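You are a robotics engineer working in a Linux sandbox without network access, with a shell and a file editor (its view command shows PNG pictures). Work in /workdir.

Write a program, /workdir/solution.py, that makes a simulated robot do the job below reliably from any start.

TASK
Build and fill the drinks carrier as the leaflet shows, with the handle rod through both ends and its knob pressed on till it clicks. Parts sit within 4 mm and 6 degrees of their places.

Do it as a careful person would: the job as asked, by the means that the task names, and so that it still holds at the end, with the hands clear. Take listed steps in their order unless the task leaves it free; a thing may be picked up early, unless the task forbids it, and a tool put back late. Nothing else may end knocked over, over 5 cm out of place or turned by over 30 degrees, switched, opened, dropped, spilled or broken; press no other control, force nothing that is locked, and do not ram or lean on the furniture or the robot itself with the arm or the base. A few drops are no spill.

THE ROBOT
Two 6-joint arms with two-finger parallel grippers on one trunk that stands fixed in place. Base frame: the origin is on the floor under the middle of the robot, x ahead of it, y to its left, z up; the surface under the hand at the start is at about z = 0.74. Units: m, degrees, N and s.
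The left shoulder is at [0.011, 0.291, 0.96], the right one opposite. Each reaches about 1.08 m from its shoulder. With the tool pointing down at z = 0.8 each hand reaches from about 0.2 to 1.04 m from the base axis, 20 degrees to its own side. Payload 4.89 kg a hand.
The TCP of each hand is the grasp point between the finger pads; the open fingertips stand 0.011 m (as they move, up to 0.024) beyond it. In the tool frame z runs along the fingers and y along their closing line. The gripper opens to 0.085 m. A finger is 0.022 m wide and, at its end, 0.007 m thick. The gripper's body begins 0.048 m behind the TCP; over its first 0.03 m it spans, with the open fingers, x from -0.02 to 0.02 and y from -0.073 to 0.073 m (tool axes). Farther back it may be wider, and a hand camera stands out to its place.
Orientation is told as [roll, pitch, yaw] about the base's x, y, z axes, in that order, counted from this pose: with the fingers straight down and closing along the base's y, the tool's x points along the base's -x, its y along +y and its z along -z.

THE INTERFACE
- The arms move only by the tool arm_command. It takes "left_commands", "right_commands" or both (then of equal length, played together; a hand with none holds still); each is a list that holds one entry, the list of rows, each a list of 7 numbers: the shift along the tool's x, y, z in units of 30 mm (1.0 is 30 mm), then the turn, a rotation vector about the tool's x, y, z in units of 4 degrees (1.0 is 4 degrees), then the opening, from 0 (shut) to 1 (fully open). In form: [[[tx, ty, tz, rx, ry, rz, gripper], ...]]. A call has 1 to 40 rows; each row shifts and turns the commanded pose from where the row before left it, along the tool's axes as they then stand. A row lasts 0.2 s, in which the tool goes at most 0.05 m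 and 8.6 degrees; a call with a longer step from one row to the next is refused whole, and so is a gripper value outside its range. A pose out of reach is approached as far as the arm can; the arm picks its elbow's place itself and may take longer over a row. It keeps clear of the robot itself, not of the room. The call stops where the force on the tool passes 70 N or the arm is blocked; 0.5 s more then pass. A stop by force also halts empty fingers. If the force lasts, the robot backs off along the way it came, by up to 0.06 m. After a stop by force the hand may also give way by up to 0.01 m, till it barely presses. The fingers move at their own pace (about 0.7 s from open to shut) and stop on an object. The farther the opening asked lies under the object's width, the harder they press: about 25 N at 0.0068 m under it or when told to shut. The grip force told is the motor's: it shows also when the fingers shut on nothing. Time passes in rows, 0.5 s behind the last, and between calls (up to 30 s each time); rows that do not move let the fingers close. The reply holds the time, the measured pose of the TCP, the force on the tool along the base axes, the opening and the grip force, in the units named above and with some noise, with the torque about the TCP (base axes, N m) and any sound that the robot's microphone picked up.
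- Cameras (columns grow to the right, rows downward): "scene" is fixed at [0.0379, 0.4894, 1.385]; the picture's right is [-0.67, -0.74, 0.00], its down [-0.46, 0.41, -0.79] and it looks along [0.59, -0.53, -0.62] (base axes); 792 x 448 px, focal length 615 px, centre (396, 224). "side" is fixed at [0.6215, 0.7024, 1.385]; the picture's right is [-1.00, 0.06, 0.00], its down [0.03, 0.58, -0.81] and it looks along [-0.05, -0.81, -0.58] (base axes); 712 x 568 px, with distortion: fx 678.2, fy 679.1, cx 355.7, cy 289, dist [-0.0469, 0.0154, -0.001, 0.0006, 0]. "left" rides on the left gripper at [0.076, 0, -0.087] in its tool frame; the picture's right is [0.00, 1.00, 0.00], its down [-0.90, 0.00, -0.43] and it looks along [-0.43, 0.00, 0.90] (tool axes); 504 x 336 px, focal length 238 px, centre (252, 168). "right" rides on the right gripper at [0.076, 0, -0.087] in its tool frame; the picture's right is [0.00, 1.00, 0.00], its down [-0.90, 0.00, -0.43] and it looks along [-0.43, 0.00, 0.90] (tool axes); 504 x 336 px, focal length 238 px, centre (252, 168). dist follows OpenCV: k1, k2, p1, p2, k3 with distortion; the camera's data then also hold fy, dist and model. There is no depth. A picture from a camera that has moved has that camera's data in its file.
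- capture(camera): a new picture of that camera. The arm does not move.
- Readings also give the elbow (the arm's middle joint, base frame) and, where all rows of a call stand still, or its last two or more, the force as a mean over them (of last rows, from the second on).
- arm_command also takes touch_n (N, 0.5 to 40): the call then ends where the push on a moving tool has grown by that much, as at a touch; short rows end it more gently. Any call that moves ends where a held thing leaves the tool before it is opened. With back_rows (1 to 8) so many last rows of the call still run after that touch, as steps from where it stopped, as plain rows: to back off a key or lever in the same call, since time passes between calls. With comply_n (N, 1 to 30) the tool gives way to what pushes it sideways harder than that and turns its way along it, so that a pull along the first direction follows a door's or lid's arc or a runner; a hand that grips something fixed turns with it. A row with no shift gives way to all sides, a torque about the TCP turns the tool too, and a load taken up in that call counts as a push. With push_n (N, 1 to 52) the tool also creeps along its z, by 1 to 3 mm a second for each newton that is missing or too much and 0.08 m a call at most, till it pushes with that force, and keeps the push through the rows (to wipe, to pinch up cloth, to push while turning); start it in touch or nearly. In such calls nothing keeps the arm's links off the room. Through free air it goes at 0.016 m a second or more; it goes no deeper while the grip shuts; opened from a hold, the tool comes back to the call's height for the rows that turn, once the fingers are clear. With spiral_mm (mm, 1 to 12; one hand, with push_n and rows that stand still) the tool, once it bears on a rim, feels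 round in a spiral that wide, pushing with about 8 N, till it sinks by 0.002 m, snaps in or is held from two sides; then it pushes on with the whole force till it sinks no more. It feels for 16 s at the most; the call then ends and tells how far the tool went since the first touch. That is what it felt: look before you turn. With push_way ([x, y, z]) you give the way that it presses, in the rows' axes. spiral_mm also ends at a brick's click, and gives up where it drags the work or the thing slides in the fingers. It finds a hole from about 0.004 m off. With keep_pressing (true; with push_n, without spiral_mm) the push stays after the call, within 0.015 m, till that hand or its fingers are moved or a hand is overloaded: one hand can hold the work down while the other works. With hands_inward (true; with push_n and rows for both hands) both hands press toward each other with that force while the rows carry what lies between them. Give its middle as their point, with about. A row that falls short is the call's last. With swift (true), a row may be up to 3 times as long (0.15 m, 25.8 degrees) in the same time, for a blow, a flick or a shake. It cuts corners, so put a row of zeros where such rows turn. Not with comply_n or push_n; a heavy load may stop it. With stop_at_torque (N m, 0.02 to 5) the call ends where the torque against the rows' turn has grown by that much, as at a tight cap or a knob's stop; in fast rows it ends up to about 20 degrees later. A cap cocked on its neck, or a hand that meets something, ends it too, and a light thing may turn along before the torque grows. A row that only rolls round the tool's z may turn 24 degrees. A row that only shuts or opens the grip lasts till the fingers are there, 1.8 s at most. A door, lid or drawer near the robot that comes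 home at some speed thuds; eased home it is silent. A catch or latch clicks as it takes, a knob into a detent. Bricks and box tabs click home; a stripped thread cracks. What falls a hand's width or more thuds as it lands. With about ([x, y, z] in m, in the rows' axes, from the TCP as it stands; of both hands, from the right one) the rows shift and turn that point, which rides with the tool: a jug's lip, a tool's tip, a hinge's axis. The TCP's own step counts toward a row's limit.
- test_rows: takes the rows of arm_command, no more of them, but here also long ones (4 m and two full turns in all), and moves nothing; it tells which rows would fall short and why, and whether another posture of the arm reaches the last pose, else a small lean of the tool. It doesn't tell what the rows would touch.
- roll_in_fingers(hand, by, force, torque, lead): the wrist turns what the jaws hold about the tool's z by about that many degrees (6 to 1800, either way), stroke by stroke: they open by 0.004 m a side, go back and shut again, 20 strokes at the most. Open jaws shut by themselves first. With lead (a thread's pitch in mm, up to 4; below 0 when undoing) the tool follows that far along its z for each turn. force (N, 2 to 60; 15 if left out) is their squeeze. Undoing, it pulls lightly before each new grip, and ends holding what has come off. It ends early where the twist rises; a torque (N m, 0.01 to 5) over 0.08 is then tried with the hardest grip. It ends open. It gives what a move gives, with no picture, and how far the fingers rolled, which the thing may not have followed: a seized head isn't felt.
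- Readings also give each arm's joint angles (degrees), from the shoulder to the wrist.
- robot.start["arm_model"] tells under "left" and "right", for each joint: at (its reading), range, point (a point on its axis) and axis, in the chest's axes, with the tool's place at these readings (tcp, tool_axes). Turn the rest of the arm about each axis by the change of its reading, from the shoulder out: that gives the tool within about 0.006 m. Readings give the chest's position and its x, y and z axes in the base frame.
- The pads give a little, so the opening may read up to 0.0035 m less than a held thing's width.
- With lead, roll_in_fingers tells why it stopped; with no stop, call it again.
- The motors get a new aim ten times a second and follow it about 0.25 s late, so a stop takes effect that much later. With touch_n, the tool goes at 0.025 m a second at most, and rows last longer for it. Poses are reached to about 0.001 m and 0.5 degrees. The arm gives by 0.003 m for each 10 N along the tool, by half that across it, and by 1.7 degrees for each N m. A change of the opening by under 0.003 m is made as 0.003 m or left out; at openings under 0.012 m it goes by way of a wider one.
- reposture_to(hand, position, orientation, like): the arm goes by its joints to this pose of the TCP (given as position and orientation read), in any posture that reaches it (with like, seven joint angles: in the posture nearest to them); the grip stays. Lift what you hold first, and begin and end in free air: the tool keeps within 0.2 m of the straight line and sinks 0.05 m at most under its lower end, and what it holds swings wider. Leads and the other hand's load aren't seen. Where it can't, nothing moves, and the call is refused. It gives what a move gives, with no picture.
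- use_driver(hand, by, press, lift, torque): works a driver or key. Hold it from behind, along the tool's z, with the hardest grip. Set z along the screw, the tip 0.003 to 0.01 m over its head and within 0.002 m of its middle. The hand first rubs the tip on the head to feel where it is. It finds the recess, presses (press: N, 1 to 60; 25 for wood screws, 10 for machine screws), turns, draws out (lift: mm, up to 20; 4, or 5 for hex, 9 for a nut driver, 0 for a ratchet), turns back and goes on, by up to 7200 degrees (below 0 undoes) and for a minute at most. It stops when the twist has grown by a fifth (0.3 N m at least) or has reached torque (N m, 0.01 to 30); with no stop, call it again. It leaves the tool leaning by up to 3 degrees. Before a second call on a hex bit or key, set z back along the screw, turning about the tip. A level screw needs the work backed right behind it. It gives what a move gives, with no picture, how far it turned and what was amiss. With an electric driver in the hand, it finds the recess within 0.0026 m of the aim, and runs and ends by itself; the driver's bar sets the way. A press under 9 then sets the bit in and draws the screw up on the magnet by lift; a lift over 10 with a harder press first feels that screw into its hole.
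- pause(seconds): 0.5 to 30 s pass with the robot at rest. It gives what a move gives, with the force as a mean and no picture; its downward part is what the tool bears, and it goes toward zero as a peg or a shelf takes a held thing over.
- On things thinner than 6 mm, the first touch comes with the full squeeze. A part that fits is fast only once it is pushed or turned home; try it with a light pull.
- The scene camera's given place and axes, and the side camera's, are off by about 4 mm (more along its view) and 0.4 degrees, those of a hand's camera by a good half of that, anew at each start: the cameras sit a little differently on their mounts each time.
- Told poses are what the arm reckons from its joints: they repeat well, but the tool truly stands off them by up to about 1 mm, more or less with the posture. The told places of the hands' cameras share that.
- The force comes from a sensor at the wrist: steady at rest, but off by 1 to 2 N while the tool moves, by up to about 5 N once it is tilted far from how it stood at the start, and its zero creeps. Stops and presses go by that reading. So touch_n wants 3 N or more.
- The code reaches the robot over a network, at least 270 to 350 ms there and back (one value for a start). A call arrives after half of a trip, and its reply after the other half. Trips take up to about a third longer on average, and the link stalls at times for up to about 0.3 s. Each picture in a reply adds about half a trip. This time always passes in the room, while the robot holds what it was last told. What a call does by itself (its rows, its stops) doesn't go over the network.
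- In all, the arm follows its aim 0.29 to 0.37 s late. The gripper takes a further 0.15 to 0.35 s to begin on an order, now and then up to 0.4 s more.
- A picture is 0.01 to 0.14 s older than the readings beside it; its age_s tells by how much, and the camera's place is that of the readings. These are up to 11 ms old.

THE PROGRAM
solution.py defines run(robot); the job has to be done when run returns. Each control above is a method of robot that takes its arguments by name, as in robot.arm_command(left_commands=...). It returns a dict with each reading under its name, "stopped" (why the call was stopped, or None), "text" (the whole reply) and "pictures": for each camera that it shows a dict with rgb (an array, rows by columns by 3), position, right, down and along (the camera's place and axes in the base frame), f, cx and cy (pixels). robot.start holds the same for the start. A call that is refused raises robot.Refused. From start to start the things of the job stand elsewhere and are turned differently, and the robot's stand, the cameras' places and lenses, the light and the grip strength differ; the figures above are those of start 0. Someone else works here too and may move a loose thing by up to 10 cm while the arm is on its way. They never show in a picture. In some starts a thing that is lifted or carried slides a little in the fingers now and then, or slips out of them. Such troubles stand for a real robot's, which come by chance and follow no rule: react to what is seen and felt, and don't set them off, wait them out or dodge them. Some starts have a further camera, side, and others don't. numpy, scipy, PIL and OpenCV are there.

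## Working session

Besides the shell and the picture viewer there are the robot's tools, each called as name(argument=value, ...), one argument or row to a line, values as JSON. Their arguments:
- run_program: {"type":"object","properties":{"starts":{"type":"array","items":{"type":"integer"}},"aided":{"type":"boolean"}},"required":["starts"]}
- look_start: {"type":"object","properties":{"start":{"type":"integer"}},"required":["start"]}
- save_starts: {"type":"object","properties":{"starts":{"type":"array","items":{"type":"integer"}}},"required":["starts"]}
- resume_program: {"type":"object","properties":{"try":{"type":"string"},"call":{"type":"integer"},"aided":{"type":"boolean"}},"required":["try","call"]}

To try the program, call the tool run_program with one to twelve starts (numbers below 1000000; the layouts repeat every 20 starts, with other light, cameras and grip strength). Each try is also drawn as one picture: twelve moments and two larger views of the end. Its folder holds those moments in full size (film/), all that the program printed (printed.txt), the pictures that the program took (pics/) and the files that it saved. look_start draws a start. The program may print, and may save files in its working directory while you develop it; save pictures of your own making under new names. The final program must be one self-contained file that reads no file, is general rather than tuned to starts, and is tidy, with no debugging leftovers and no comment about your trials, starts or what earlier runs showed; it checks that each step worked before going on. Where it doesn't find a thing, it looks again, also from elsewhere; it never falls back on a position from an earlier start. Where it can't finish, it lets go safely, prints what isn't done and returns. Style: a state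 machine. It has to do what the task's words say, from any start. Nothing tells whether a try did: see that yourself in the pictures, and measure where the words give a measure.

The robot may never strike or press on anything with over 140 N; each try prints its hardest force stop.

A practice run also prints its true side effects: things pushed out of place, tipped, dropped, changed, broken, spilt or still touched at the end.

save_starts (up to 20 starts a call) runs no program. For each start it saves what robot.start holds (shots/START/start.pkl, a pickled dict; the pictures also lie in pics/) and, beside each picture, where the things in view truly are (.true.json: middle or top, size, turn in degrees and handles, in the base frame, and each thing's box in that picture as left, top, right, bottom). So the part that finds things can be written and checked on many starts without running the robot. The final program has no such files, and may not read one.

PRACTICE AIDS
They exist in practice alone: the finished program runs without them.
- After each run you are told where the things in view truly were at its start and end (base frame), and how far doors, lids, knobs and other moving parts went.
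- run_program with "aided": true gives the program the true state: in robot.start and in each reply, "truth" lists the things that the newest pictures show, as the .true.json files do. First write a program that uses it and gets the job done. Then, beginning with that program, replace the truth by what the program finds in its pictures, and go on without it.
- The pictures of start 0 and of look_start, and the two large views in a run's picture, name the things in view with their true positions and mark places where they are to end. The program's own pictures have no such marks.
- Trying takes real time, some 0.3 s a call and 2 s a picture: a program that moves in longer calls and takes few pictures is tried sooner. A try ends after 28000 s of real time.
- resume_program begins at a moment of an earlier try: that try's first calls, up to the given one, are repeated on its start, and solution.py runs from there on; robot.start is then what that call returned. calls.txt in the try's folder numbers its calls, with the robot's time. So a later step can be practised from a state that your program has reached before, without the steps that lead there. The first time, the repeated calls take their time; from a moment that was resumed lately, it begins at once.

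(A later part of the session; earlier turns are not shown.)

```bash
cd /workdir/dev; cat p4_arm.py
```

```text
# ---------------------------------------------------------------- the arms

ROW_SHIFT, ROW_TURN = 0.03, np.radians(4.0)


class Arm:
    """One arm with its hand: what it reads, what it was last told, and its kinematics."""

    def __init__(self, name, start):
        self.name = name
        self.side = 1 if name == "left" else -1
        model = start["arm_model"][name]
        p, axis = np.array(model["point"]) + start["chest position"], np.array(model["axis"])
        lateral = axis[1]
        self.base = p[0]
        self.offsets = [float((p[i] - p[0]) @ lateral) for i in (1, 3, 5)]
        self.upper, self.fore = (np.linalg.norm(np.cross(p[b] - p[a], lateral)) for a, b in ((1, 3), (3, 4)))
        wrist_to_tool = np.array(model["tcp"]) + start["chest position"] - p[5]
        self.wrist, self.tool = abs(wrist_to_tool @ axis[5]), abs(wrist_to_tool @ axis[6])
        picture = start["pictures"][name]
        self.focal, self.centre = picture["f"], np.array([picture["cx"], picture["cy"]]) - 0.5
        self.size = np.array(picture["rgb"].shape[1::-1])
        self.mount = np.eye(4)
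        self.tool_offset, self.camera_offset = np.zeros(3), np.zeros(3)
        self.held = self.grip = None
        self.read(start)
        self.aim = self.pose
        self.opening = min(self.gap, FULL_GAP)

    def read(self, reply):
        get = lambda key: reply[f"{self.name}_{key}"]
        self.reading = pose(get("position"), Rotation.from_euler("xyz", get("orientation"), True).as_matrix() @ DOWN)
        self.gap, self.force = get("finger_gap"), np.array(get("ft_force"))
        if self.held:
            self.held.pose = self.pose @ self.grip

    @property
    def pose(self):
        return shifted(self.reading, self.tool_offset)

    def posture(self, tool):
        """The arm's bearing, the wrist's twist, the links as (end, end, radius), and whether it reaches."""
        z = tool[:3, 2]
        centre = tool[:3, 3] - self.tool * z
        out = centre - self.base
        bearing = np.arctan2(out[1], out[0]) - np.arcsin(np.clip(self.offsets[2] / np.hypot(*out[:2]), -1, 1))
        ahead, lateral = np.array([np.cos(bearing), np.sin(bearing), 0]), np.array([-np.sin(bearing), np.cos(bearing), 0])
        forward = unit(np.cross(z, lateral))
        twisted = np.degrees(np.arctan2(tool[:3, 0] @ np.cross(z, forward), -tool[:3, 0] @ forward))
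        wrist = centre - self.wrist * forward
        run, rise = (wrist - self.base) @ ahead, wrist[2] - self.base[2]
        span = np.hypot(run, rise)
        lift = np.arctan2(rise, run) + np.arccos(np.clip(
            (span ** 2 + self.upper ** 2 - self.fore ** 2) / (2 * span * self.upper), -1, 1))
        elbow = self.base + self.upper * (np.cos(lift) * ahead + np.sin(lift) * Z)
        upper, fore = self.offsets[0] * lateral, self.offsets[1] * lateral
        outward = self.side * lateral
        hinge = wrist + (self.offsets[1] - self.offsets[2]) * lateral
        links = [(tool[:3, 3] - 0.2 * z, centre - 0.025 * z, 0.042), (centre, wrist - 0.025 * forward, 0.042),
                 (wrist, hinge + 0.025 * outward, 0.042), (hinge, elbow + fore, 0.045),
                 (elbow + fore, elbow + upper, 0.062), (elbow + upper, self.base + upper, 0.058)]
        reaches = (0.16 < span < self.upper + self.fore - 0.015 and run > 0.1 and abs(twisted) < 173
                   and abs(z @ lateral) < 0.9 and np.cross(forward, lateral) @ unit(wrist - elbow) < 0.64)
        return np.degrees(bearing), twisted, links, reaches

    def lean_and_yaw(self, tool):
        """The tool's orientation as a lean from straight down and a yaw that keeps the wrist within its range."""
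        axis = np.cross(-Z, tool[:3, 2])
        lean = unit(axis) * np.arctan2(np.linalg.norm(axis), -tool[2, 2])
        yaw = heading(-Rotation.from_rotvec(-lean).apply(tool[:3, 0]))
        bearing, twisted = self.posture(tool)[:2]
        return np.append(lean, np.radians(bearing + twisted + wrap(yaw - bearing - twisted)))

    def line(self, start, goal, step, turn_step=7.5):
        """Poses on the straight way from start to goal."""
        a, b = self.lean_and_yaw(start), self.lean_and_yaw(goal)
        angle = np.degrees(np.linalg.norm(b[:3] - a[:3]) + abs(b[3] - a[3]))
        count = int(max(apart(start, goal)[0] / step, angle / turn_step)) + 1
        way = []
        for t in np.arange(1, count + 1) / count:
            c = a + t * (b - a)
            way.append(pose(start[:3, 3] + t * (goal - start)[:3, 3],
                            Rotation.from_rotvec(c[:3]).as_matrix() @ turn(Z, np.degrees(c[3])) @ DOWN))
        return way

    def rows(self, way):
        steps = [difference(a, b) for a, b in zip([self.aim] + way, way)]
        return [[*map(float, d[:3] / ROW_SHIFT), *map(float, d[3:] / ROW_TURN), float(np.clip(self.opening / FULL_GAP, 0, 1))]
                for d in steps]


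def link_points(links):
    """Spheres (centre and radius) that fill the links."""
    return np.vstack([np.column_stack([np.linspace(a, b, int(np.linalg.norm(b - a) / 0.025) + 2),
                                       np.full(int(np.linalg.norm(b - a) / 0.025) + 2, r)]) for a, b, r in links])


def tool_pose(place, yaw=0.0, pitch=0.0):
    """The tool pointing down, pitched about its closing line (positive: the camera rises) and then yawed."""
    return pose(place, turn(Z, yaw) @ turn(Y, pitch) @ DOWN)


def withdrawn(tool, by):
    """The tool moved as steeply upward as it can go without shifting along its closing line."""
    return shifted(tool, by * unit(Z - tool[2, 1] * tool[:3, 1]))


def looking_at(point, distance, yaw, pitch, row=0.0):
    """The tool pose that shows a point at that distance, `row` focal lengths above the picture's middle."""
    tool = tool_pose((0, 0, 0), yaw, pitch)
    return shifted(tool, point - apply(tool @ CAMERA, distance * unit(np.array([0, -row, 1.0]))))
```

```bash
cd /workdir/dev; cat p3_vision.py
```

```text
# ---------------------------------------------------------------- seeing

COLOURS = {"wood": (30, 13, 0.26, 0.08), "dark wood": (28, 13, 0.26, 0.08), "red": (2, 11, 0.5, 0.33),
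           "yellow": (51, 11, 0.5, 0.3), "print": (25, 30, 0.14, 0.08)}
DIRECTIONS = 8


class Body:
    """A thing of the job: its model, and its pose as last seen or, while it is held, as the hand carries it."""

    def __init__(self, name, shape, colour="wood"):
        self.name, self.shape, self.colour = name, shape, colour
        self.pose, self.spread = None, STANDING
        self.last = pose((0.5, 0, TABLE))

    def centre(self, at):
        return apply(at, self.shape.bounds.mean(0))

    @property
    def middle(self):
        return self.centre(self.last if self.pose is None else self.pose)

    def lose(self):
        """Keeps only where it was last."""
        if self.pose is not None:
            self.pose, self.last = None, self.pose


class Sight:
    """What a hand's camera can see while the tools stand at the given poses."""

    def __init__(self, arm, tools):
        self.arm, self.told, self.correction = arm, tools[arm] @ CAMERA, np.eye(4)
        self.hands = [(hand_shape(round(1000 * a.gap), a is not arm), tool) for a, tool in tools.items()]
        self.links = np.vstack([link_points(a.posture(tool)[2][a is arm:]) for a, tool in tools.items()])

    @property
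    def camera(self):
        return self.told @ self.arm.mount @ self.correction

    def project(self, points):
        q = apply(inverse(self.camera), points)
        return q[..., :2] / np.maximum(q[..., 2:], 1e-3) * self.arm.focal + self.arm.centre

    def shows(self, points, bodies):
        """Which of the points lie in the picture, hidden neither by the robot nor by the bodies."""
        eye, pixels = self.camera[:3, 3], self.project(points)
        shown = ((pixels > 3) & (pixels < self.arm.size - 4)).all(1)
        blocks = [(shape, at, 0.0015) for shape, at in self.hands] + [(b.shape, b.pose, 0.0002) for b in bodies]
        for shape, at, grown in blocks:
            back = inverse(at)
            shown[shown] = ~shape.hides(apply(back, eye), apply(back, points[shown]), grown)
        rays, centres = points - eye, self.links[:, :3] - eye
        along = np.clip(rays @ centres.T / (rays ** 2).sum(1)[:, None], 0, 1)
        return shown & (np.linalg.norm(rays[:, None] * along[..., None] - centres, axis=2) > self.links[:, 3]).all(1)

    def edges_of(self, body, at, bodies):
        """The visible edge points of a body at that pose, their pixels and the edges' normals in the picture."""
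        eye = apply(inverse(at), self.camera[:3, 3])
        points, tangents = body.shape.outline(eye)
        keep = ~body.shape.hides(eye, points, -0.0004)
        keep[keep] = self.shows(apply(at, points[keep]), [b for b in bodies if b is not body])
        points, ends = apply(at, points[keep]), apply(at, points[keep] + 1e-4 * tangents[keep])
        pixels = self.project(points)
        return points, pixels, unit(self.project(ends) - pixels)[:, ::-1] * [1, -1]

    def pulls(self, points, normals):
        """By how many pixels each edge moves along its normal for each metre that its point moves."""
        q = apply(inverse(self.camera), points)
        pull = np.column_stack([normals, -(normals * q[:, :2]).sum(1) / q[:, 2]]) * self.arm.focal / q[:, 2:]
        return pull @ self.camera[:3, :3].T

    def information(self, guesses, bodies, loose):
        """What the picture can tell about the guessed poses; if loose, the camera's own place is uncertain too."""
        rows = []
        for i, guess in enumerate(guesses):
            points, _, normals = self.edges_of(guess.body, guess.pose, bodies)
            pulls = self.pulls(points, normals)
            rows.append(np.hstack([leverage(guess.frame, points, pulls) * (k == i) for k in range(len(guesses))]
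                                  + [leverage(self.camera, points, pulls) * loose]))
        h = np.vstack(rows).T @ np.vstack(rows)
        return h[:-6, :-6] - h[:-6, -6:] @ np.linalg.solve(h[-6:, -6:] + np.diag(POSTURE_SLACK ** -2), h[-6:, :-6])


def leverage(frame, points, pulls):
    """The same for shifts along a frame's axes and turns about them."""
    pulls = pulls @ frame[:3, :3]
    return np.hstack([pulls, np.cross(apply(inverse(frame), points), pulls)])


class View(Sight):
    """A picture from a hand's camera."""

    def __init__(self, picture, arm, arms):
        super().__init__(arm, {a: a.pose for a in arms})
        axes = np.stack([picture[key] for key in ("right", "down", "along")], 1)
        self.told = pose(picture["position"] + arm.camera_offset, Rotation.from_matrix(axes).as_matrix())
        self.tool, self.rgb, self._colours = arm.pose, picture["rgb"], {}
        gain = np.clip(160 / (np.percentile(self.rgb.max(2), 70) + 1), 0.8, 2)
        smooth = cv2.GaussianBlur((self.rgb * gain).astype(np.float32), (0, 0), 0.6)
        self.slopes = [cv2.Sobel(smooth, -1, 1, 0) / 8, cv2.Sobel(smooth, -1, 0, 1) / 8]

    def slide(self, pixels, normals, reach):
        """The shift in the picture, of up to `reach` pixels, that lays these edges best on those it shows."""
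        shifts = corners(range(-reach, reach + 1), range(-reach, reach + 1), (0,))[:, :2]
        at = np.clip(pixels + shifts[:, None] + 0.5, 0, self.arm.size - 1).astype(np.intp)
        scores = self.edge_maps[direction(normals), at[..., 1], at[..., 0]].mean(1)
        return shifts[np.argmax(scores - 0.05 * (shifts ** 2).sum(1) / reach ** 2)]

    def match(self, pixels, normals, reach):
        """How far along each normal the best edge lies, and how much it counts (0 to 1)."""
        steps = np.arange(-reach - 0.5, reach + 0.51, 0.5)
        slope = 0
        for aside in (-1.5, 0, 1.5):
            starts = pixels + aside * normals[:, ::-1] * [1, -1]
            where = (starts[:, None] + normals[:, None] * steps[:, None]).astype(np.float32)
            for picture, part in zip(self.slopes, normals.T):
                slope = slope + cv2.remap(picture, where, None, cv2.INTER_CUBIC) * part[:, None, None] / 3
        g = np.linalg.norm(slope, axis=2)
        inner = g[:, 1:-1]
        merit = (inner > g[:, :-2]) * (inner >= g[:, 2:]) * inner / (inner + 8) * np.exp(-0.5 * (steps[1:-1] / reach) ** 2)
        row, k = np.arange(len(g)), merit.argmax(1) + 1
        before, peak, after = g[row, k - 1], g[row, k], g[row, k + 1]
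        offset = steps[k] + np.clip(0.25 * (before - after) / np.minimum(before - 2 * peak + after, -1e-6), -0.5, 0.5)
        return offset, np.clip((peak - 2) / 10, 0, 1) * (merit.max(1) > 0)

    def silhouette(self, things):
        """1 for the pixels that these shapes, each with its pose, cover."""
        covered = np.zeros(self.rgb.shape[:2], np.uint8)
        for shape, at in things:
            for hull in shape.hulls:
                points = apply(at, hull.points)
                if apply(inverse(self.camera), points)[:, 2].min() > 0.005:
                    cv2.fillConvexPoly(covered, cv2.convexHull(self.project(points).round().astype(np.int32)), 1)
        return covered

    def clear(self):
        """1 for the pixels that the hands leave free."""
        free = 1 - self.silhouette(self.hands)
        free[[0, -1]] = free[:, [0, -1]] = 0
        return cv2.erode(free, np.ones((7, 7), np.uint8)).astype(np.float32)

    def colour(self, name):
        """How much each pixel has that colour (0 to 1). Dark wood is told by being redder than most wood in view."""
        if name not in self._colours:
            hue, width, saturation, value = COLOURS[name]
            h, s, v = cv2.split(cv2.cvtColor(cv2.GaussianBlur(self.rgb, (0, 0), 1).astype(np.float32) / 255, cv2.COLOR_RGB2HSV))
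            ramps = [(width - np.abs(wrap(h - hue))) / 6, (s - saturation) / 0.1, (v - value) / 0.08]
            if name == "dark wood":
                wood = np.append(h[self.colour("wood") > 0.5], np.full(3000, 35))
                ramps.append((np.percentile(wood, 70) - 4.5 - h) / 4)
            self._colours[name] = np.prod([np.clip(r + 0.5, 0, 1) for r in ramps], axis=0)
        return self._colours[name]

    def edge_maps(self):
        """For each direction, how well an edge across it shows near each pixel; below 0 where none does."""
        gx, gy = self.slopes
        maps = []
        for a in np.arange(DIRECTIONS, dtype=np.float32) * np.pi / DIRECTIONS:
            across = np.linalg.norm(gx * np.cos(a) + gy * np.sin(a), axis=2)
            along = np.linalg.norm(gy * np.cos(a) - gx * np.sin(a), axis=2)
            net = np.maximum(across - 1.5 * along - 1, 0)
            maps.append((cv2.GaussianBlur(cv2.dilate(net / (net + 6), np.ones((3, 3))), (0, 0), 1) - 0.25) * self.clear)
        return np.array(maps)

    def evidence(self, colour, bodies):
        """The edge maps and a map of the colour, both without what these bodies account for."""
        def covered(some):
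            return cv2.dilate(self.silhouette([(b.shape, b.pose) for b in some]), np.ones((5, 5), np.uint8))

        taken = np.repeat(covered([b for b in bodies if "wood" not in b.colour])[None], DIRECTIONS, 0)
        for body in bodies:
            points, pixels, normals = self.edges_of(body, body.pose, bodies)
            reach = 0.6 * body.shape.spacing * self.arm.focal / np.linalg.norm(points - self.camera[:3, 3], axis=1)
            strokes = pixels[:, None] + (reach[:, None] * normals[:, ::-1] * [1, -1])[:, None] * [[-1], [1]]
            for k, mask in enumerate(taken):
                near = (direction(normals) - k + 1) % DIRECTIONS < 3
                cv2.polylines(mask, strokes[near].round().astype(np.int32), False, 1, 5)
        paint = (self.colour(colour) - 0.45) * self.clear
        alike = covered([b for b in bodies if colour in b.colour or "wood" not in b.colour])
        return np.minimum(self.edge_maps, 1 - taken), np.minimum(paint, 1 - 0.9 * alike)

    def lookup(self, points):
        """Rows and columns of the points' pixels, held to the picture's border."""
        pixels = np.clip(self.project(points) + 0.5, 0, self.arm.size - 1).astype(np.intp)
        return pixels[..., 1], pixels[..., 0]

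    def scores(self, shape, axes, places, edges, paint):
        """How well the maps bear out each of many poses of a shape."""
        back = inverse(self.camera)
        axes, places = (back[:3, :3] @ axes).astype(np.float32), apply(back, places).astype(np.float32)[..., None]

        def pixels(q):
            u, v = (q[:, k] / np.maximum(q[:, 2], 1e-3) * self.arm.focal + float(self.arm.centre[k] + 0.5) for k in (0, 1))
            return np.clip(v, 0, paint.shape[0] - 1).astype(np.intp), np.clip(u, 0, paint.shape[1] - 1).astype(np.intp)

        directions, points, tangents = shape.aspects
        to_eye = -(places[..., 0] + axes @ shape.bounds.mean(0))[:, None] @ axes
        aspect = (to_eye[:, 0] @ directions.T).argmax(1)
        q, t = axes @ points[aspect] + places, axes @ tangents[aspect]
        slant = np.arctan2(q[:, 0] * t[:, 2] - t[:, 0] * q[:, 2], t[:, 1] * q[:, 2] - q[:, 1] * t[:, 2])
        bins = np.round(slant * (DIRECTIONS / np.pi)).astype(np.intp) % DIRECTIONS
        return edges[(bins, *pixels(q))].mean(1) + 0.4 * paint[pixels(axes @ shape.marks.T + places)].mean(1)


def direction(normals):
    return np.round(np.arctan2(normals[:, 1], normals[:, 0]) * DIRECTIONS / np.pi).astype(int) % DIRECTIONS


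def slack(x, y, z, roll, pitch, yaw):
    """How far a pose may be off: along three axes in mm, and about them in degrees."""
    return np.array([x / 1000, y / 1000, z / 1000, *np.radians([roll, pitch, yaw])])


Guess = collections.namedtuple("Guess", "body pose spread frame")
Fit = collections.namedtuple("Fit", "pose support count")
STANDING = slack(10, 10, 0.4, 0.1, 0.1, 5)
LOOSE = slack(4, 4, 4, 5, 5, 5)
SETTLED = slack(3, 3, 0.4, 0.4, 0.4, 2)
HELD = slack(8, 0.4, 8, 0.15, 8, 0.15)
MOUNT_SLACK = slack(3, 3, 3, 0.3, 0.3, 0.3)
POSTURE_SLACK = slack(0.5, 0.5, 0.5, 0.06, 0.06, 0.06)


def about(body, spread, at=None):
    """The guess that a body is about there, with the spread along the base's axes."""
    at = body.pose if at is None else at
    return Guess(body, at, spread, pose(body.centre(at)))


def discrepancy(body, a, b):
    """How far the body's landmarks lie apart, at the most, between two poses."""
    return np.linalg.norm(apply(a, body.shape.landmarks) - apply(b, body.shape.landmarks), axis=1).max()


def search(body, views, bodies, axes, places, jitter, count=8):
    """The likeliest distinct poses of a body, bred from trial orientations and places by changes of about `jitter`."""
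    random, middle = np.random.default_rng(0), body.shape.bounds.mean(0)
    maps = [view.evidence(body.colour, bodies) for view in views]
    for kept, young, width in ((2500, 12, 1), (600, 30, 0.6), (150, 60, 0.35), (80, 60, 0.2), (count, 0, 0)):
        scores = np.concatenate([sum(view.scores(body.shape, axes[i:i + 2000], places[i:i + 2000], *both)
                                     for view, both in zip(views, maps)) for i in range(0, len(axes), 2000)])
        order = np.argsort(-scores)
        extents = axes * np.ptp(body.shape.landmarks, axis=0) @ axes.transpose(0, 2, 1) / 2
        spots = np.hstack([places + axes @ middle, extents[:, *np.triu_indices(3)]])
        best = order[np.sort(np.unique(np.round(spots[order] / 0.01), axis=0, return_index=True)[1])]
        if not young:
            break
        parents = np.repeat(best[:kept], young)
        changes = random.normal(0, width, (len(parents), 6)) * jitter * (np.arange(len(parents)) % young > 0)[:, None]
        middles = places[parents] + axes[parents] @ middle + changes[:, :3]
        axes = Rotation.from_rotvec(changes[:, 3:]).as_matrix() @ axes[parents]
        places = middles - axes @ middle
    found = []
    for k in best[:500]:
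        if scores[k] > 0 and len(found) < count and all(np.abs(spots[k] - spots[i]).max() > 0.01 for i in found):
            found.append(k)
    return [pose(places[k], axes[k]) for k in found]


def fit(guesses, views, bodies, slide=0, calibrate=False):
    """Moves guessed poses till the models' edges lie on those in the pictures, and returns a Fit for each.

    All cameras but the first may be a little off. With calibrate, they are all off alike, and the arm's mount is
    set right. The support is the share of the visible edges that were found.
    """
    groups = [views] if calibrate else [[view] for view in views[1:]]
    spreads = [guess.spread for guess in guesses] + [MOUNT_SLACK if calibrate else POSTURE_SLACK] * len(groups)
    stiffness, x = np.concatenate(spreads) ** -2, np.zeros(6 * len(spreads))
    poses = [guess.pose for guess in guesses]
    for reach in (4, 4, 3, 2, 1.5):
        found = [np.zeros((0, len(x) + 4))]
        for view, (i, guess) in itertools.product(views, enumerate(guesses)):
            points, pixels, normals = view.edges_of(guess.body, poses[i], bodies)
            if len(points) >= 8:
                shift = view.slide(pixels, normals, slide) if slide else np.zeros(2)
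                pulls = view.pulls(points, normals)
                found.append(np.column_stack(
                    [leverage(guess.frame, points, pulls) * (k == i) for k in range(len(guesses))]
                    + [leverage(view.camera, points, -pulls) * (view in group) for group in groups]
                    + [*view.match(pixels + shift, normals, reach), normals @ shift, np.full(len(points), i)]))
        rows, (left, weights, shifts, owners) = np.vstack(found)[:, :-4], np.vstack(found)[:, -4:].T
        misses, slide = left + shifts, 0
        for _ in range(6):
            w = weights / (1 + (left / (reach / 4)) ** 2) ** 1.5
            step = np.linalg.solve(rows.T @ (rows * w[:, None]) + np.diag(stiffness), rows.T @ (w * misses) - stiffness * x)
            left = misses - rows @ step
        x = x + step
        changes = [twist(six) for six in x.reshape(-1, 6)]
        poses = [guess.frame @ change @ inverse(guess.frame) @ guess.pose for guess, change in zip(guesses, changes)]
        for group, change in zip(groups, changes[len(guesses):]):
            for view in group:
                view.correction = change
    if calibrate:
        views[0].arm.mount = views[0].arm.mount @ views[0].correction
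    for view in views:
        view.correction = np.eye(4)
    support = np.sqrt(weights) * np.exp(-0.5 * (left / 0.8) ** 2)
    return [Fit(at, support[owners == i].sum() / max(1, (owners == i).sum()), (owners == i).sum()) for i, at in enumerate(poses)]


def tint(body, at, views):
    """How much of its colour a body at that pose shows (0 to 1), in the view that shows most."""
    return max((view.colour(body.colour) * view.clear)[view.lookup(apply(at, body.shape.marks))].mean() for view in views)


def merit(found):
    return found.support * found.count ** 0.25


def nudges(guess, views, bodies):
    """Poses within twice the spread of the guess, found by trial, that lay the model's edges well on the pictures'."""
    random, (body, at, spread, frame) = np.random.default_rng(0), guess
    seen = []
    for view in views:
        points, _, normals = view.edges_of(body, at, bodies)
        some = slice(None, None, len(points) // 100 + 1)
        seen.append((view, apply(inverse(frame), points[some]), direction(normals[some])))
    count = max(1, sum(len(points) for _, points, _ in seen))
    trials = random.uniform(-2, 2, (2500, 6))
    for width in (0.2, 0.08, 0):
        moves = trials * spread
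        turns = Rotation.from_rotvec(moves[:, 3:]).as_matrix()
        scores = -0.004 * (trials ** 2).sum(1)
        for view, points, directions in seen:
            rows, columns = view.lookup(apply(frame, points @ turns.transpose(0, 2, 1) + moves[:, None, :3]))
            scores += view.edge_maps[directions, rows, columns].sum(1) / count
        trials = trials[np.argsort(-scores)]
        if width:
            trials = np.repeat(trials[:25], 40, axis=0) + random.normal(0, width, (1000, 6))
    found = [at]
    for trial in trials[:200]:
        nudged = frame @ twist(trial * spread) @ inverse(frame) @ at
        if len(found) < 4 and all(discrepancy(body, nudged, other) > 0.002 for other in found):
            found.append(nudged)
    return found


def track(guess, views, bodies):
    """The best fit in the neighbourhood of a guess."""
    fits = [fit([guess._replace(pose=at)], views, bodies)[0] for at in nudges(guess, views, bodies)]
    return max(fits, key=lambda found: merit(found) * (1.02 if found is fits[0] else 1))
```

```bash
cd /workdir/dev; cat p5_cell.py
```

```text
# ---------------------------------------------------------------- moving and looking

OVERHEAD = TABLE + 0.19
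ARM_ROOM = 0.035
SURE = 0.0005
RESTS = (0.42, 0.48, 1.12, 0), (0.33, 0.6, 1.15, 30), (0.2, 0.68, 1.15, 60), (0.5, 0.6, 1.3, 0)


def pruned(start, way):
    """The way without its pauses, but for one at each corner."""
    stops = [start] + [at for last, at in zip([start] + way, way) if np.abs(at - last).max() > 1e-6]
    kept = []
    for before, at, after in zip(stops, stops[1:], stops[2:] + stops[-1:]):
        kept += [at] * (1 if unit((at - before)[:3, 3]) @ unit((after - at)[:3, 3]) > 0.9 else 2)
    return kept or [start]


class Trouble(Exception):
    """A step did not work; the message tells why."""


class Blocked(Trouble):
    """No clear way was found; nothing has moved."""


class Workcell:
    """The two arms among the bodies."""

    def __init__(self, robot, bodies):
        self.robot, self.bodies = robot, bodies
        self.arms = [Arm(name, robot.start) for name in ("left", "right")]
        self.heard, self.far_side = "", 0.9

    def other(self, arm):
        return self.arms[arm is self.arms[0]]

    def known(self, *but):
        return [b for b in self.bodies if b.pose is not None and b not in but]

    def skin(self, arm, tool, gap, ignore=()):
        points = hand_shape(round(1000 * gap)).skin
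        if arm.held and arm.held not in ignore:
            points = np.vstack([points, apply(arm.grip, arm.held.shape.skin)])
        return apply(tool, points)

    def clearance(self, arm, tool, gap, ignore=()):
        """How far the arm, with its hand and load, stays from the table and the bodies; -1 out of reach."""
        _, _, links, reaches = arm.posture(tool)
        if not reaches:
            return -1.0
        skin, spheres = self.skin(arm, tool, gap, ignore), link_points(links[:3])
        if spheres[:, 0].max() > self.far_side or np.abs(spheres[:, 1]).max() > 0.76:
            return -1.0
        points, radii = np.vstack([skin, spheres[:, :3]]), np.append(np.zeros(len(skin)), spheres[:, 3] + 0.01)
        return min((points[:, 2] - radii).min() - TABLE,
                   *(b.shape.clearance(apply(inverse(b.pose), points), radii) for b in self.known(arm.held, *ignore)))

    def spacing(self, arm, tool, beside=None, hands=True):
        """How far the arm stays from the other one, whose tool stands where it is or at `beside`."""
        other = self.other(arm)
        tools = {arm: tool, other: other.pose if beside is None else beside}
        spheres = {a: link_points(a.posture(t)[2]) for a, t in tools.items()}
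        a, b = spheres.values()
        gaps = [(np.linalg.norm(a[:, None, :3] - b[:, :3], axis=2) - a[:, None, 3] - b[:, 3]).min()]
        for one, two in ((arm, other), (other, arm)):
            skin = self.skin(one, tools[one], one.gap)[::3] if hands else np.zeros((0, 3))
            points, radii = np.vstack([skin, spheres[one][:, :3]]), np.append(np.zeros(len(skin)), spheres[one][:, 3])
            gaps.append(hand_shape(round(1000 * two.gap)).clearance(apply(inverse(tools[two]), points), radii))
        return min(gaps)

    def play(self, ways, **options):
        """Runs arms along their ways, which are lists of poses. Returns why the robot stopped, or None."""
        count, stopped = max(map(len, ways.values())), None
        for first in range(0, count, 40):
            piece = {arm: (way + way[-1:] * count)[first:min(first + 40, count)] for arm, way in ways.items()}
            try:
                reply = self.robot.arm_command(**{f"{a.name}_commands": [a.rows(way)] for a, way in piece.items()}, **options)
            except self.robot.Refused as refusal:
                raise Trouble(f"a move was refused ({refusal})")
            stopped = reply["stopped"]
            self.heard += reply["text"]
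            for arm in self.arms:
                arm.read(reply)
            for arm, way in piece.items():
                arm.aim = arm.pose if stopped else way[-1]
            for arm in self.arms:
                if arm.held and arm.gap < 0.0015:
                    lost, arm.held = arm.held, None
                    lost.lose()
                    raise Trouble(f"the {lost.name} slipped out of the fingers")
            if stopped:
                break
        return stopped

    def glide(self, ways):
        """A move through free air."""
        stopped = self.play({arm: way + way[-1:] for arm, way in ways.items()})
        for arm, way in ways.items():
            distance, angle = apart(arm.pose, way[-1])
            if distance > 0.0015 or angle > 0.7:
                arm.aim = arm.pose
            if stopped or distance > 0.012 or angle > 3:
                raise Trouble(f"the {arm.name} arm fell short ({stopped})")

    def move(self, arm, goal, step=0.02):
        self.glide({arm: arm.line(arm.aim, goal, step)})

    def settle(self, arm, goal):
        """Goes to a near goal and takes out what the readings show it to be missed by."""
        self.move(arm, goal, 0.012)
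        for _ in range(2):
            distance, angle = apart(arm.pose, goal)
            if distance > 0.0005 or angle > 0.25:
                arm.aim = arm.pose
                self.glide({arm: [goal]})

    def feel(self, arm, goal, step=0.0015, force=4):
        """Goes slowly toward the goal till the tool touches something. Returns why it stopped, or None."""
        return self.play({arm: arm.line(arm.aim, goal, step, 3)}, touch_n=force)

    def fingers(self, arm, opening):
        if opening != arm.opening:
            arm.opening = opening
            self.play({arm: [arm.aim]})

    def headroom(self, arm, tool):
        """How far the hand and its load stand above the height that clears every loose thing."""
        return self.skin(arm, tool, arm.gap)[:, 2].min() - OVERHEAD

    def rise(self, arm):
        """Lifts a hand out from among the things."""
        if self.headroom(arm, arm.pose) < -0.005:
            off = withdrawn(arm.pose, 0.04)
            top = shifted(off, Z * max(0, -self.headroom(arm, off)))
            self.glide({arm: pruned(arm.aim, arm.line(arm.aim, off, 0.012) + arm.line(off, top, 0.025))})

    def route(self, arm, goal, alone=False):
        """A clear way up, across above everything loose, and down to the goal; None if there is none."""
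        step = 0.03 if arm.held else 0.045
        room = min(0.02, self.spacing(arm, arm.aim) - 0.003)

        def leg(a, b, least):
            way = arm.line(a, b, step)
            if all(self.clearance(arm, at, arm.gap) > least and (alone or self.spacing(arm, at) > room) for at in way[::-1]):
                return way + way[-1:]

        def tops(at):
            rise = -self.headroom(arm, at)
            first = withdrawn(at, np.clip(rise, 0, 0.05))
            return first, [shifted(first, Z * (max(0, rise - 0.05) + more)) for more in (0, 0.05, 0.11)]

        (off, starts), (on, ends) = tops(arm.aim), tops(goal)
        leave, arrive = leg(arm.aim, off, -0.5), leg(on, goal, 0.001)
        if not leave or not arrive:
            return None
        ups = [(at, way) for at in starts if (way := leg(off, at, -0.5))]
        downs = [(at, way) for at in ends if (way := leg(at, on, 0.002))]
        pairs = sorted(itertools.product(ups, downs), key=lambda pair: len(pair[0][1]) + len(pair[1][1]))
        for (start, up), (end, down) in pairs:
            if across := leg(start, end, 0.014):
                return pruned(arm.aim, leave + up + across + down + arrive)
        for (start, up), (end, down) in pairs[:1]:
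            for x, y, z, like in itertools.product((0.45, 0.33, 0.58), (0.3, 0.5, 0.1), (1.12, 1.27), (start, end)):
                via = pose((x, y * arm.side, z), like[:3, :3])
                if (to := leg(start, via, 0.014)) and (fro := leg(via, end, 0.014)):
                    return pruned(arm.aim, leave + up + to + fro + down + arrive)
        return None

    def travel(self, arm, goal):
        way = self.route(arm, goal)
        if way is None and (wanted := self.route(arm, goal, alone=True)):
            self.make_room(arm, wanted)
            way = self.route(arm, goal)
        if way is None:
            raise Blocked(f"there is no clear way for the {arm.name} arm")
        self.glide({arm: way})

    def rests(self, arm):
        """Places out of the way, the nearest first."""
        return [tool_pose((x, y * arm.side, z), yaw * arm.side) for x, y, z, yaw in RESTS]

    def make_room(self, arm, tools):
        """Takes the other arm aside if it is in the way of these tool poses."""
        other = self.other(arm)
        for least in (ARM_ROOM, 0.022):
            for rest in [other.pose] + self.rests(other):
                if all(self.spacing(arm, tool, rest) > least for tool in tools):
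                    if apart(rest, other.pose)[0] < 0.001:
                        return
                    if way := self.route(other, rest):
                        return self.glide({other: way})
        raise Blocked(f"the {other.name} arm cannot get out of the way")

    def snap(self, arm):
        return View(self.robot.capture(camera=arm.name)["pictures"][arm.name], arm, self.arms)

    def free(self, arm, tool, besides=(None,)):
        """Whether a hand can stand there to look, well clear of the things and of the other tool at `besides`."""
        return (arm.posture(tool)[3] and self.headroom(arm, tool) > -0.05
                and all(self.spacing(arm, tool, beside) > ARM_ROOM + 0.01 for beside in besides)
                and self.clearance(arm, tool, arm.gap) > 0.03)

    def visit(self, arm, tools):
        """A picture from the first of these tool poses that the arm can get to, in a list; else an empty list."""
        for tool in tools:
            way = self.route(arm, tool)
            if way and self.in_reach(arm, way):
                self.glide({arm: way})
                return [self.snap(arm)]
        return []

    def observe(self, arm, guesses, views=(), besides=(None,), most=2):
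        """Adds pictures from the places that tell most about the first guess's pose, relative to the second's."""
        other, (body, at, _, _) = self.other(arm), guesses[0]
        marks = apply(at, body.shape.landmarks)
        points, ways = np.repeat(marks, 3, axis=0), np.tile(np.eye(3), (len(marks), 1))
        moves = np.hstack([sign * leverage(guess.frame, points, ways) for sign, guess in zip((1, -1), guesses)])

        @functools.cache
        def gain(k):
            return Sight(arm, {arm: tools[k], other: other.pose}).information(guesses, self.known(), True)

        def doubt(information):
            return np.sqrt(np.trace(moves @ np.linalg.solve(information, moves.T)) / len(marks))

        views, tools, here = list(views), [arm.pose], self.free(arm, arm.pose, besides)
        gathered = np.diag(np.concatenate([guess.spread for guess in guesses]) ** -2)
        gathered = gathered + sum(view.information(guesses, self.known(), view is not views[0]) for view in views)
        if here and doubt(gathered + gain(0)) < 2 * SURE:
            views, gathered, most = views + [self.snap(arm)], gathered + gain(0), most - (most > 1)
            if doubt(gathered) < SURE:
                return views
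        tools += [tool for distance in (0.22, 0.29, 0.38) for yaw in range(-180, 180, 30) for pitch in (-55, -40, -20, 0, 20, 40, 58)
                  if self.free(arm, tool := looking_at(marks.mean(0), distance, yaw, pitch, 0.2), besides)]
        for _ in range(most):
            ranked = sorted(range(1, len(tools)), key=lambda k: doubt(gathered + gain(k)) * (1 + apart(arm.aim, tools[k])[1] / 600))
            for view in self.visit(arm, [tools[k] for k in ranked if apart(arm.aim, tools[k])[0] > 0.02]):
                views.append(view)
                gathered = gathered + view.information(guesses, self.known(), True)
            if doubt(gathered) < SURE:
                break
        return views

    def in_reach(self, arm, way):
        """Asks the robot whether it would follow this way."""
        some = way[::-1][::len(way) // 40 + 1][::-1]
        return "every row is in reach" in self.robot.test_rows(**{f"{arm.name}_commands": [arm.rows(some)]})["text"]
```

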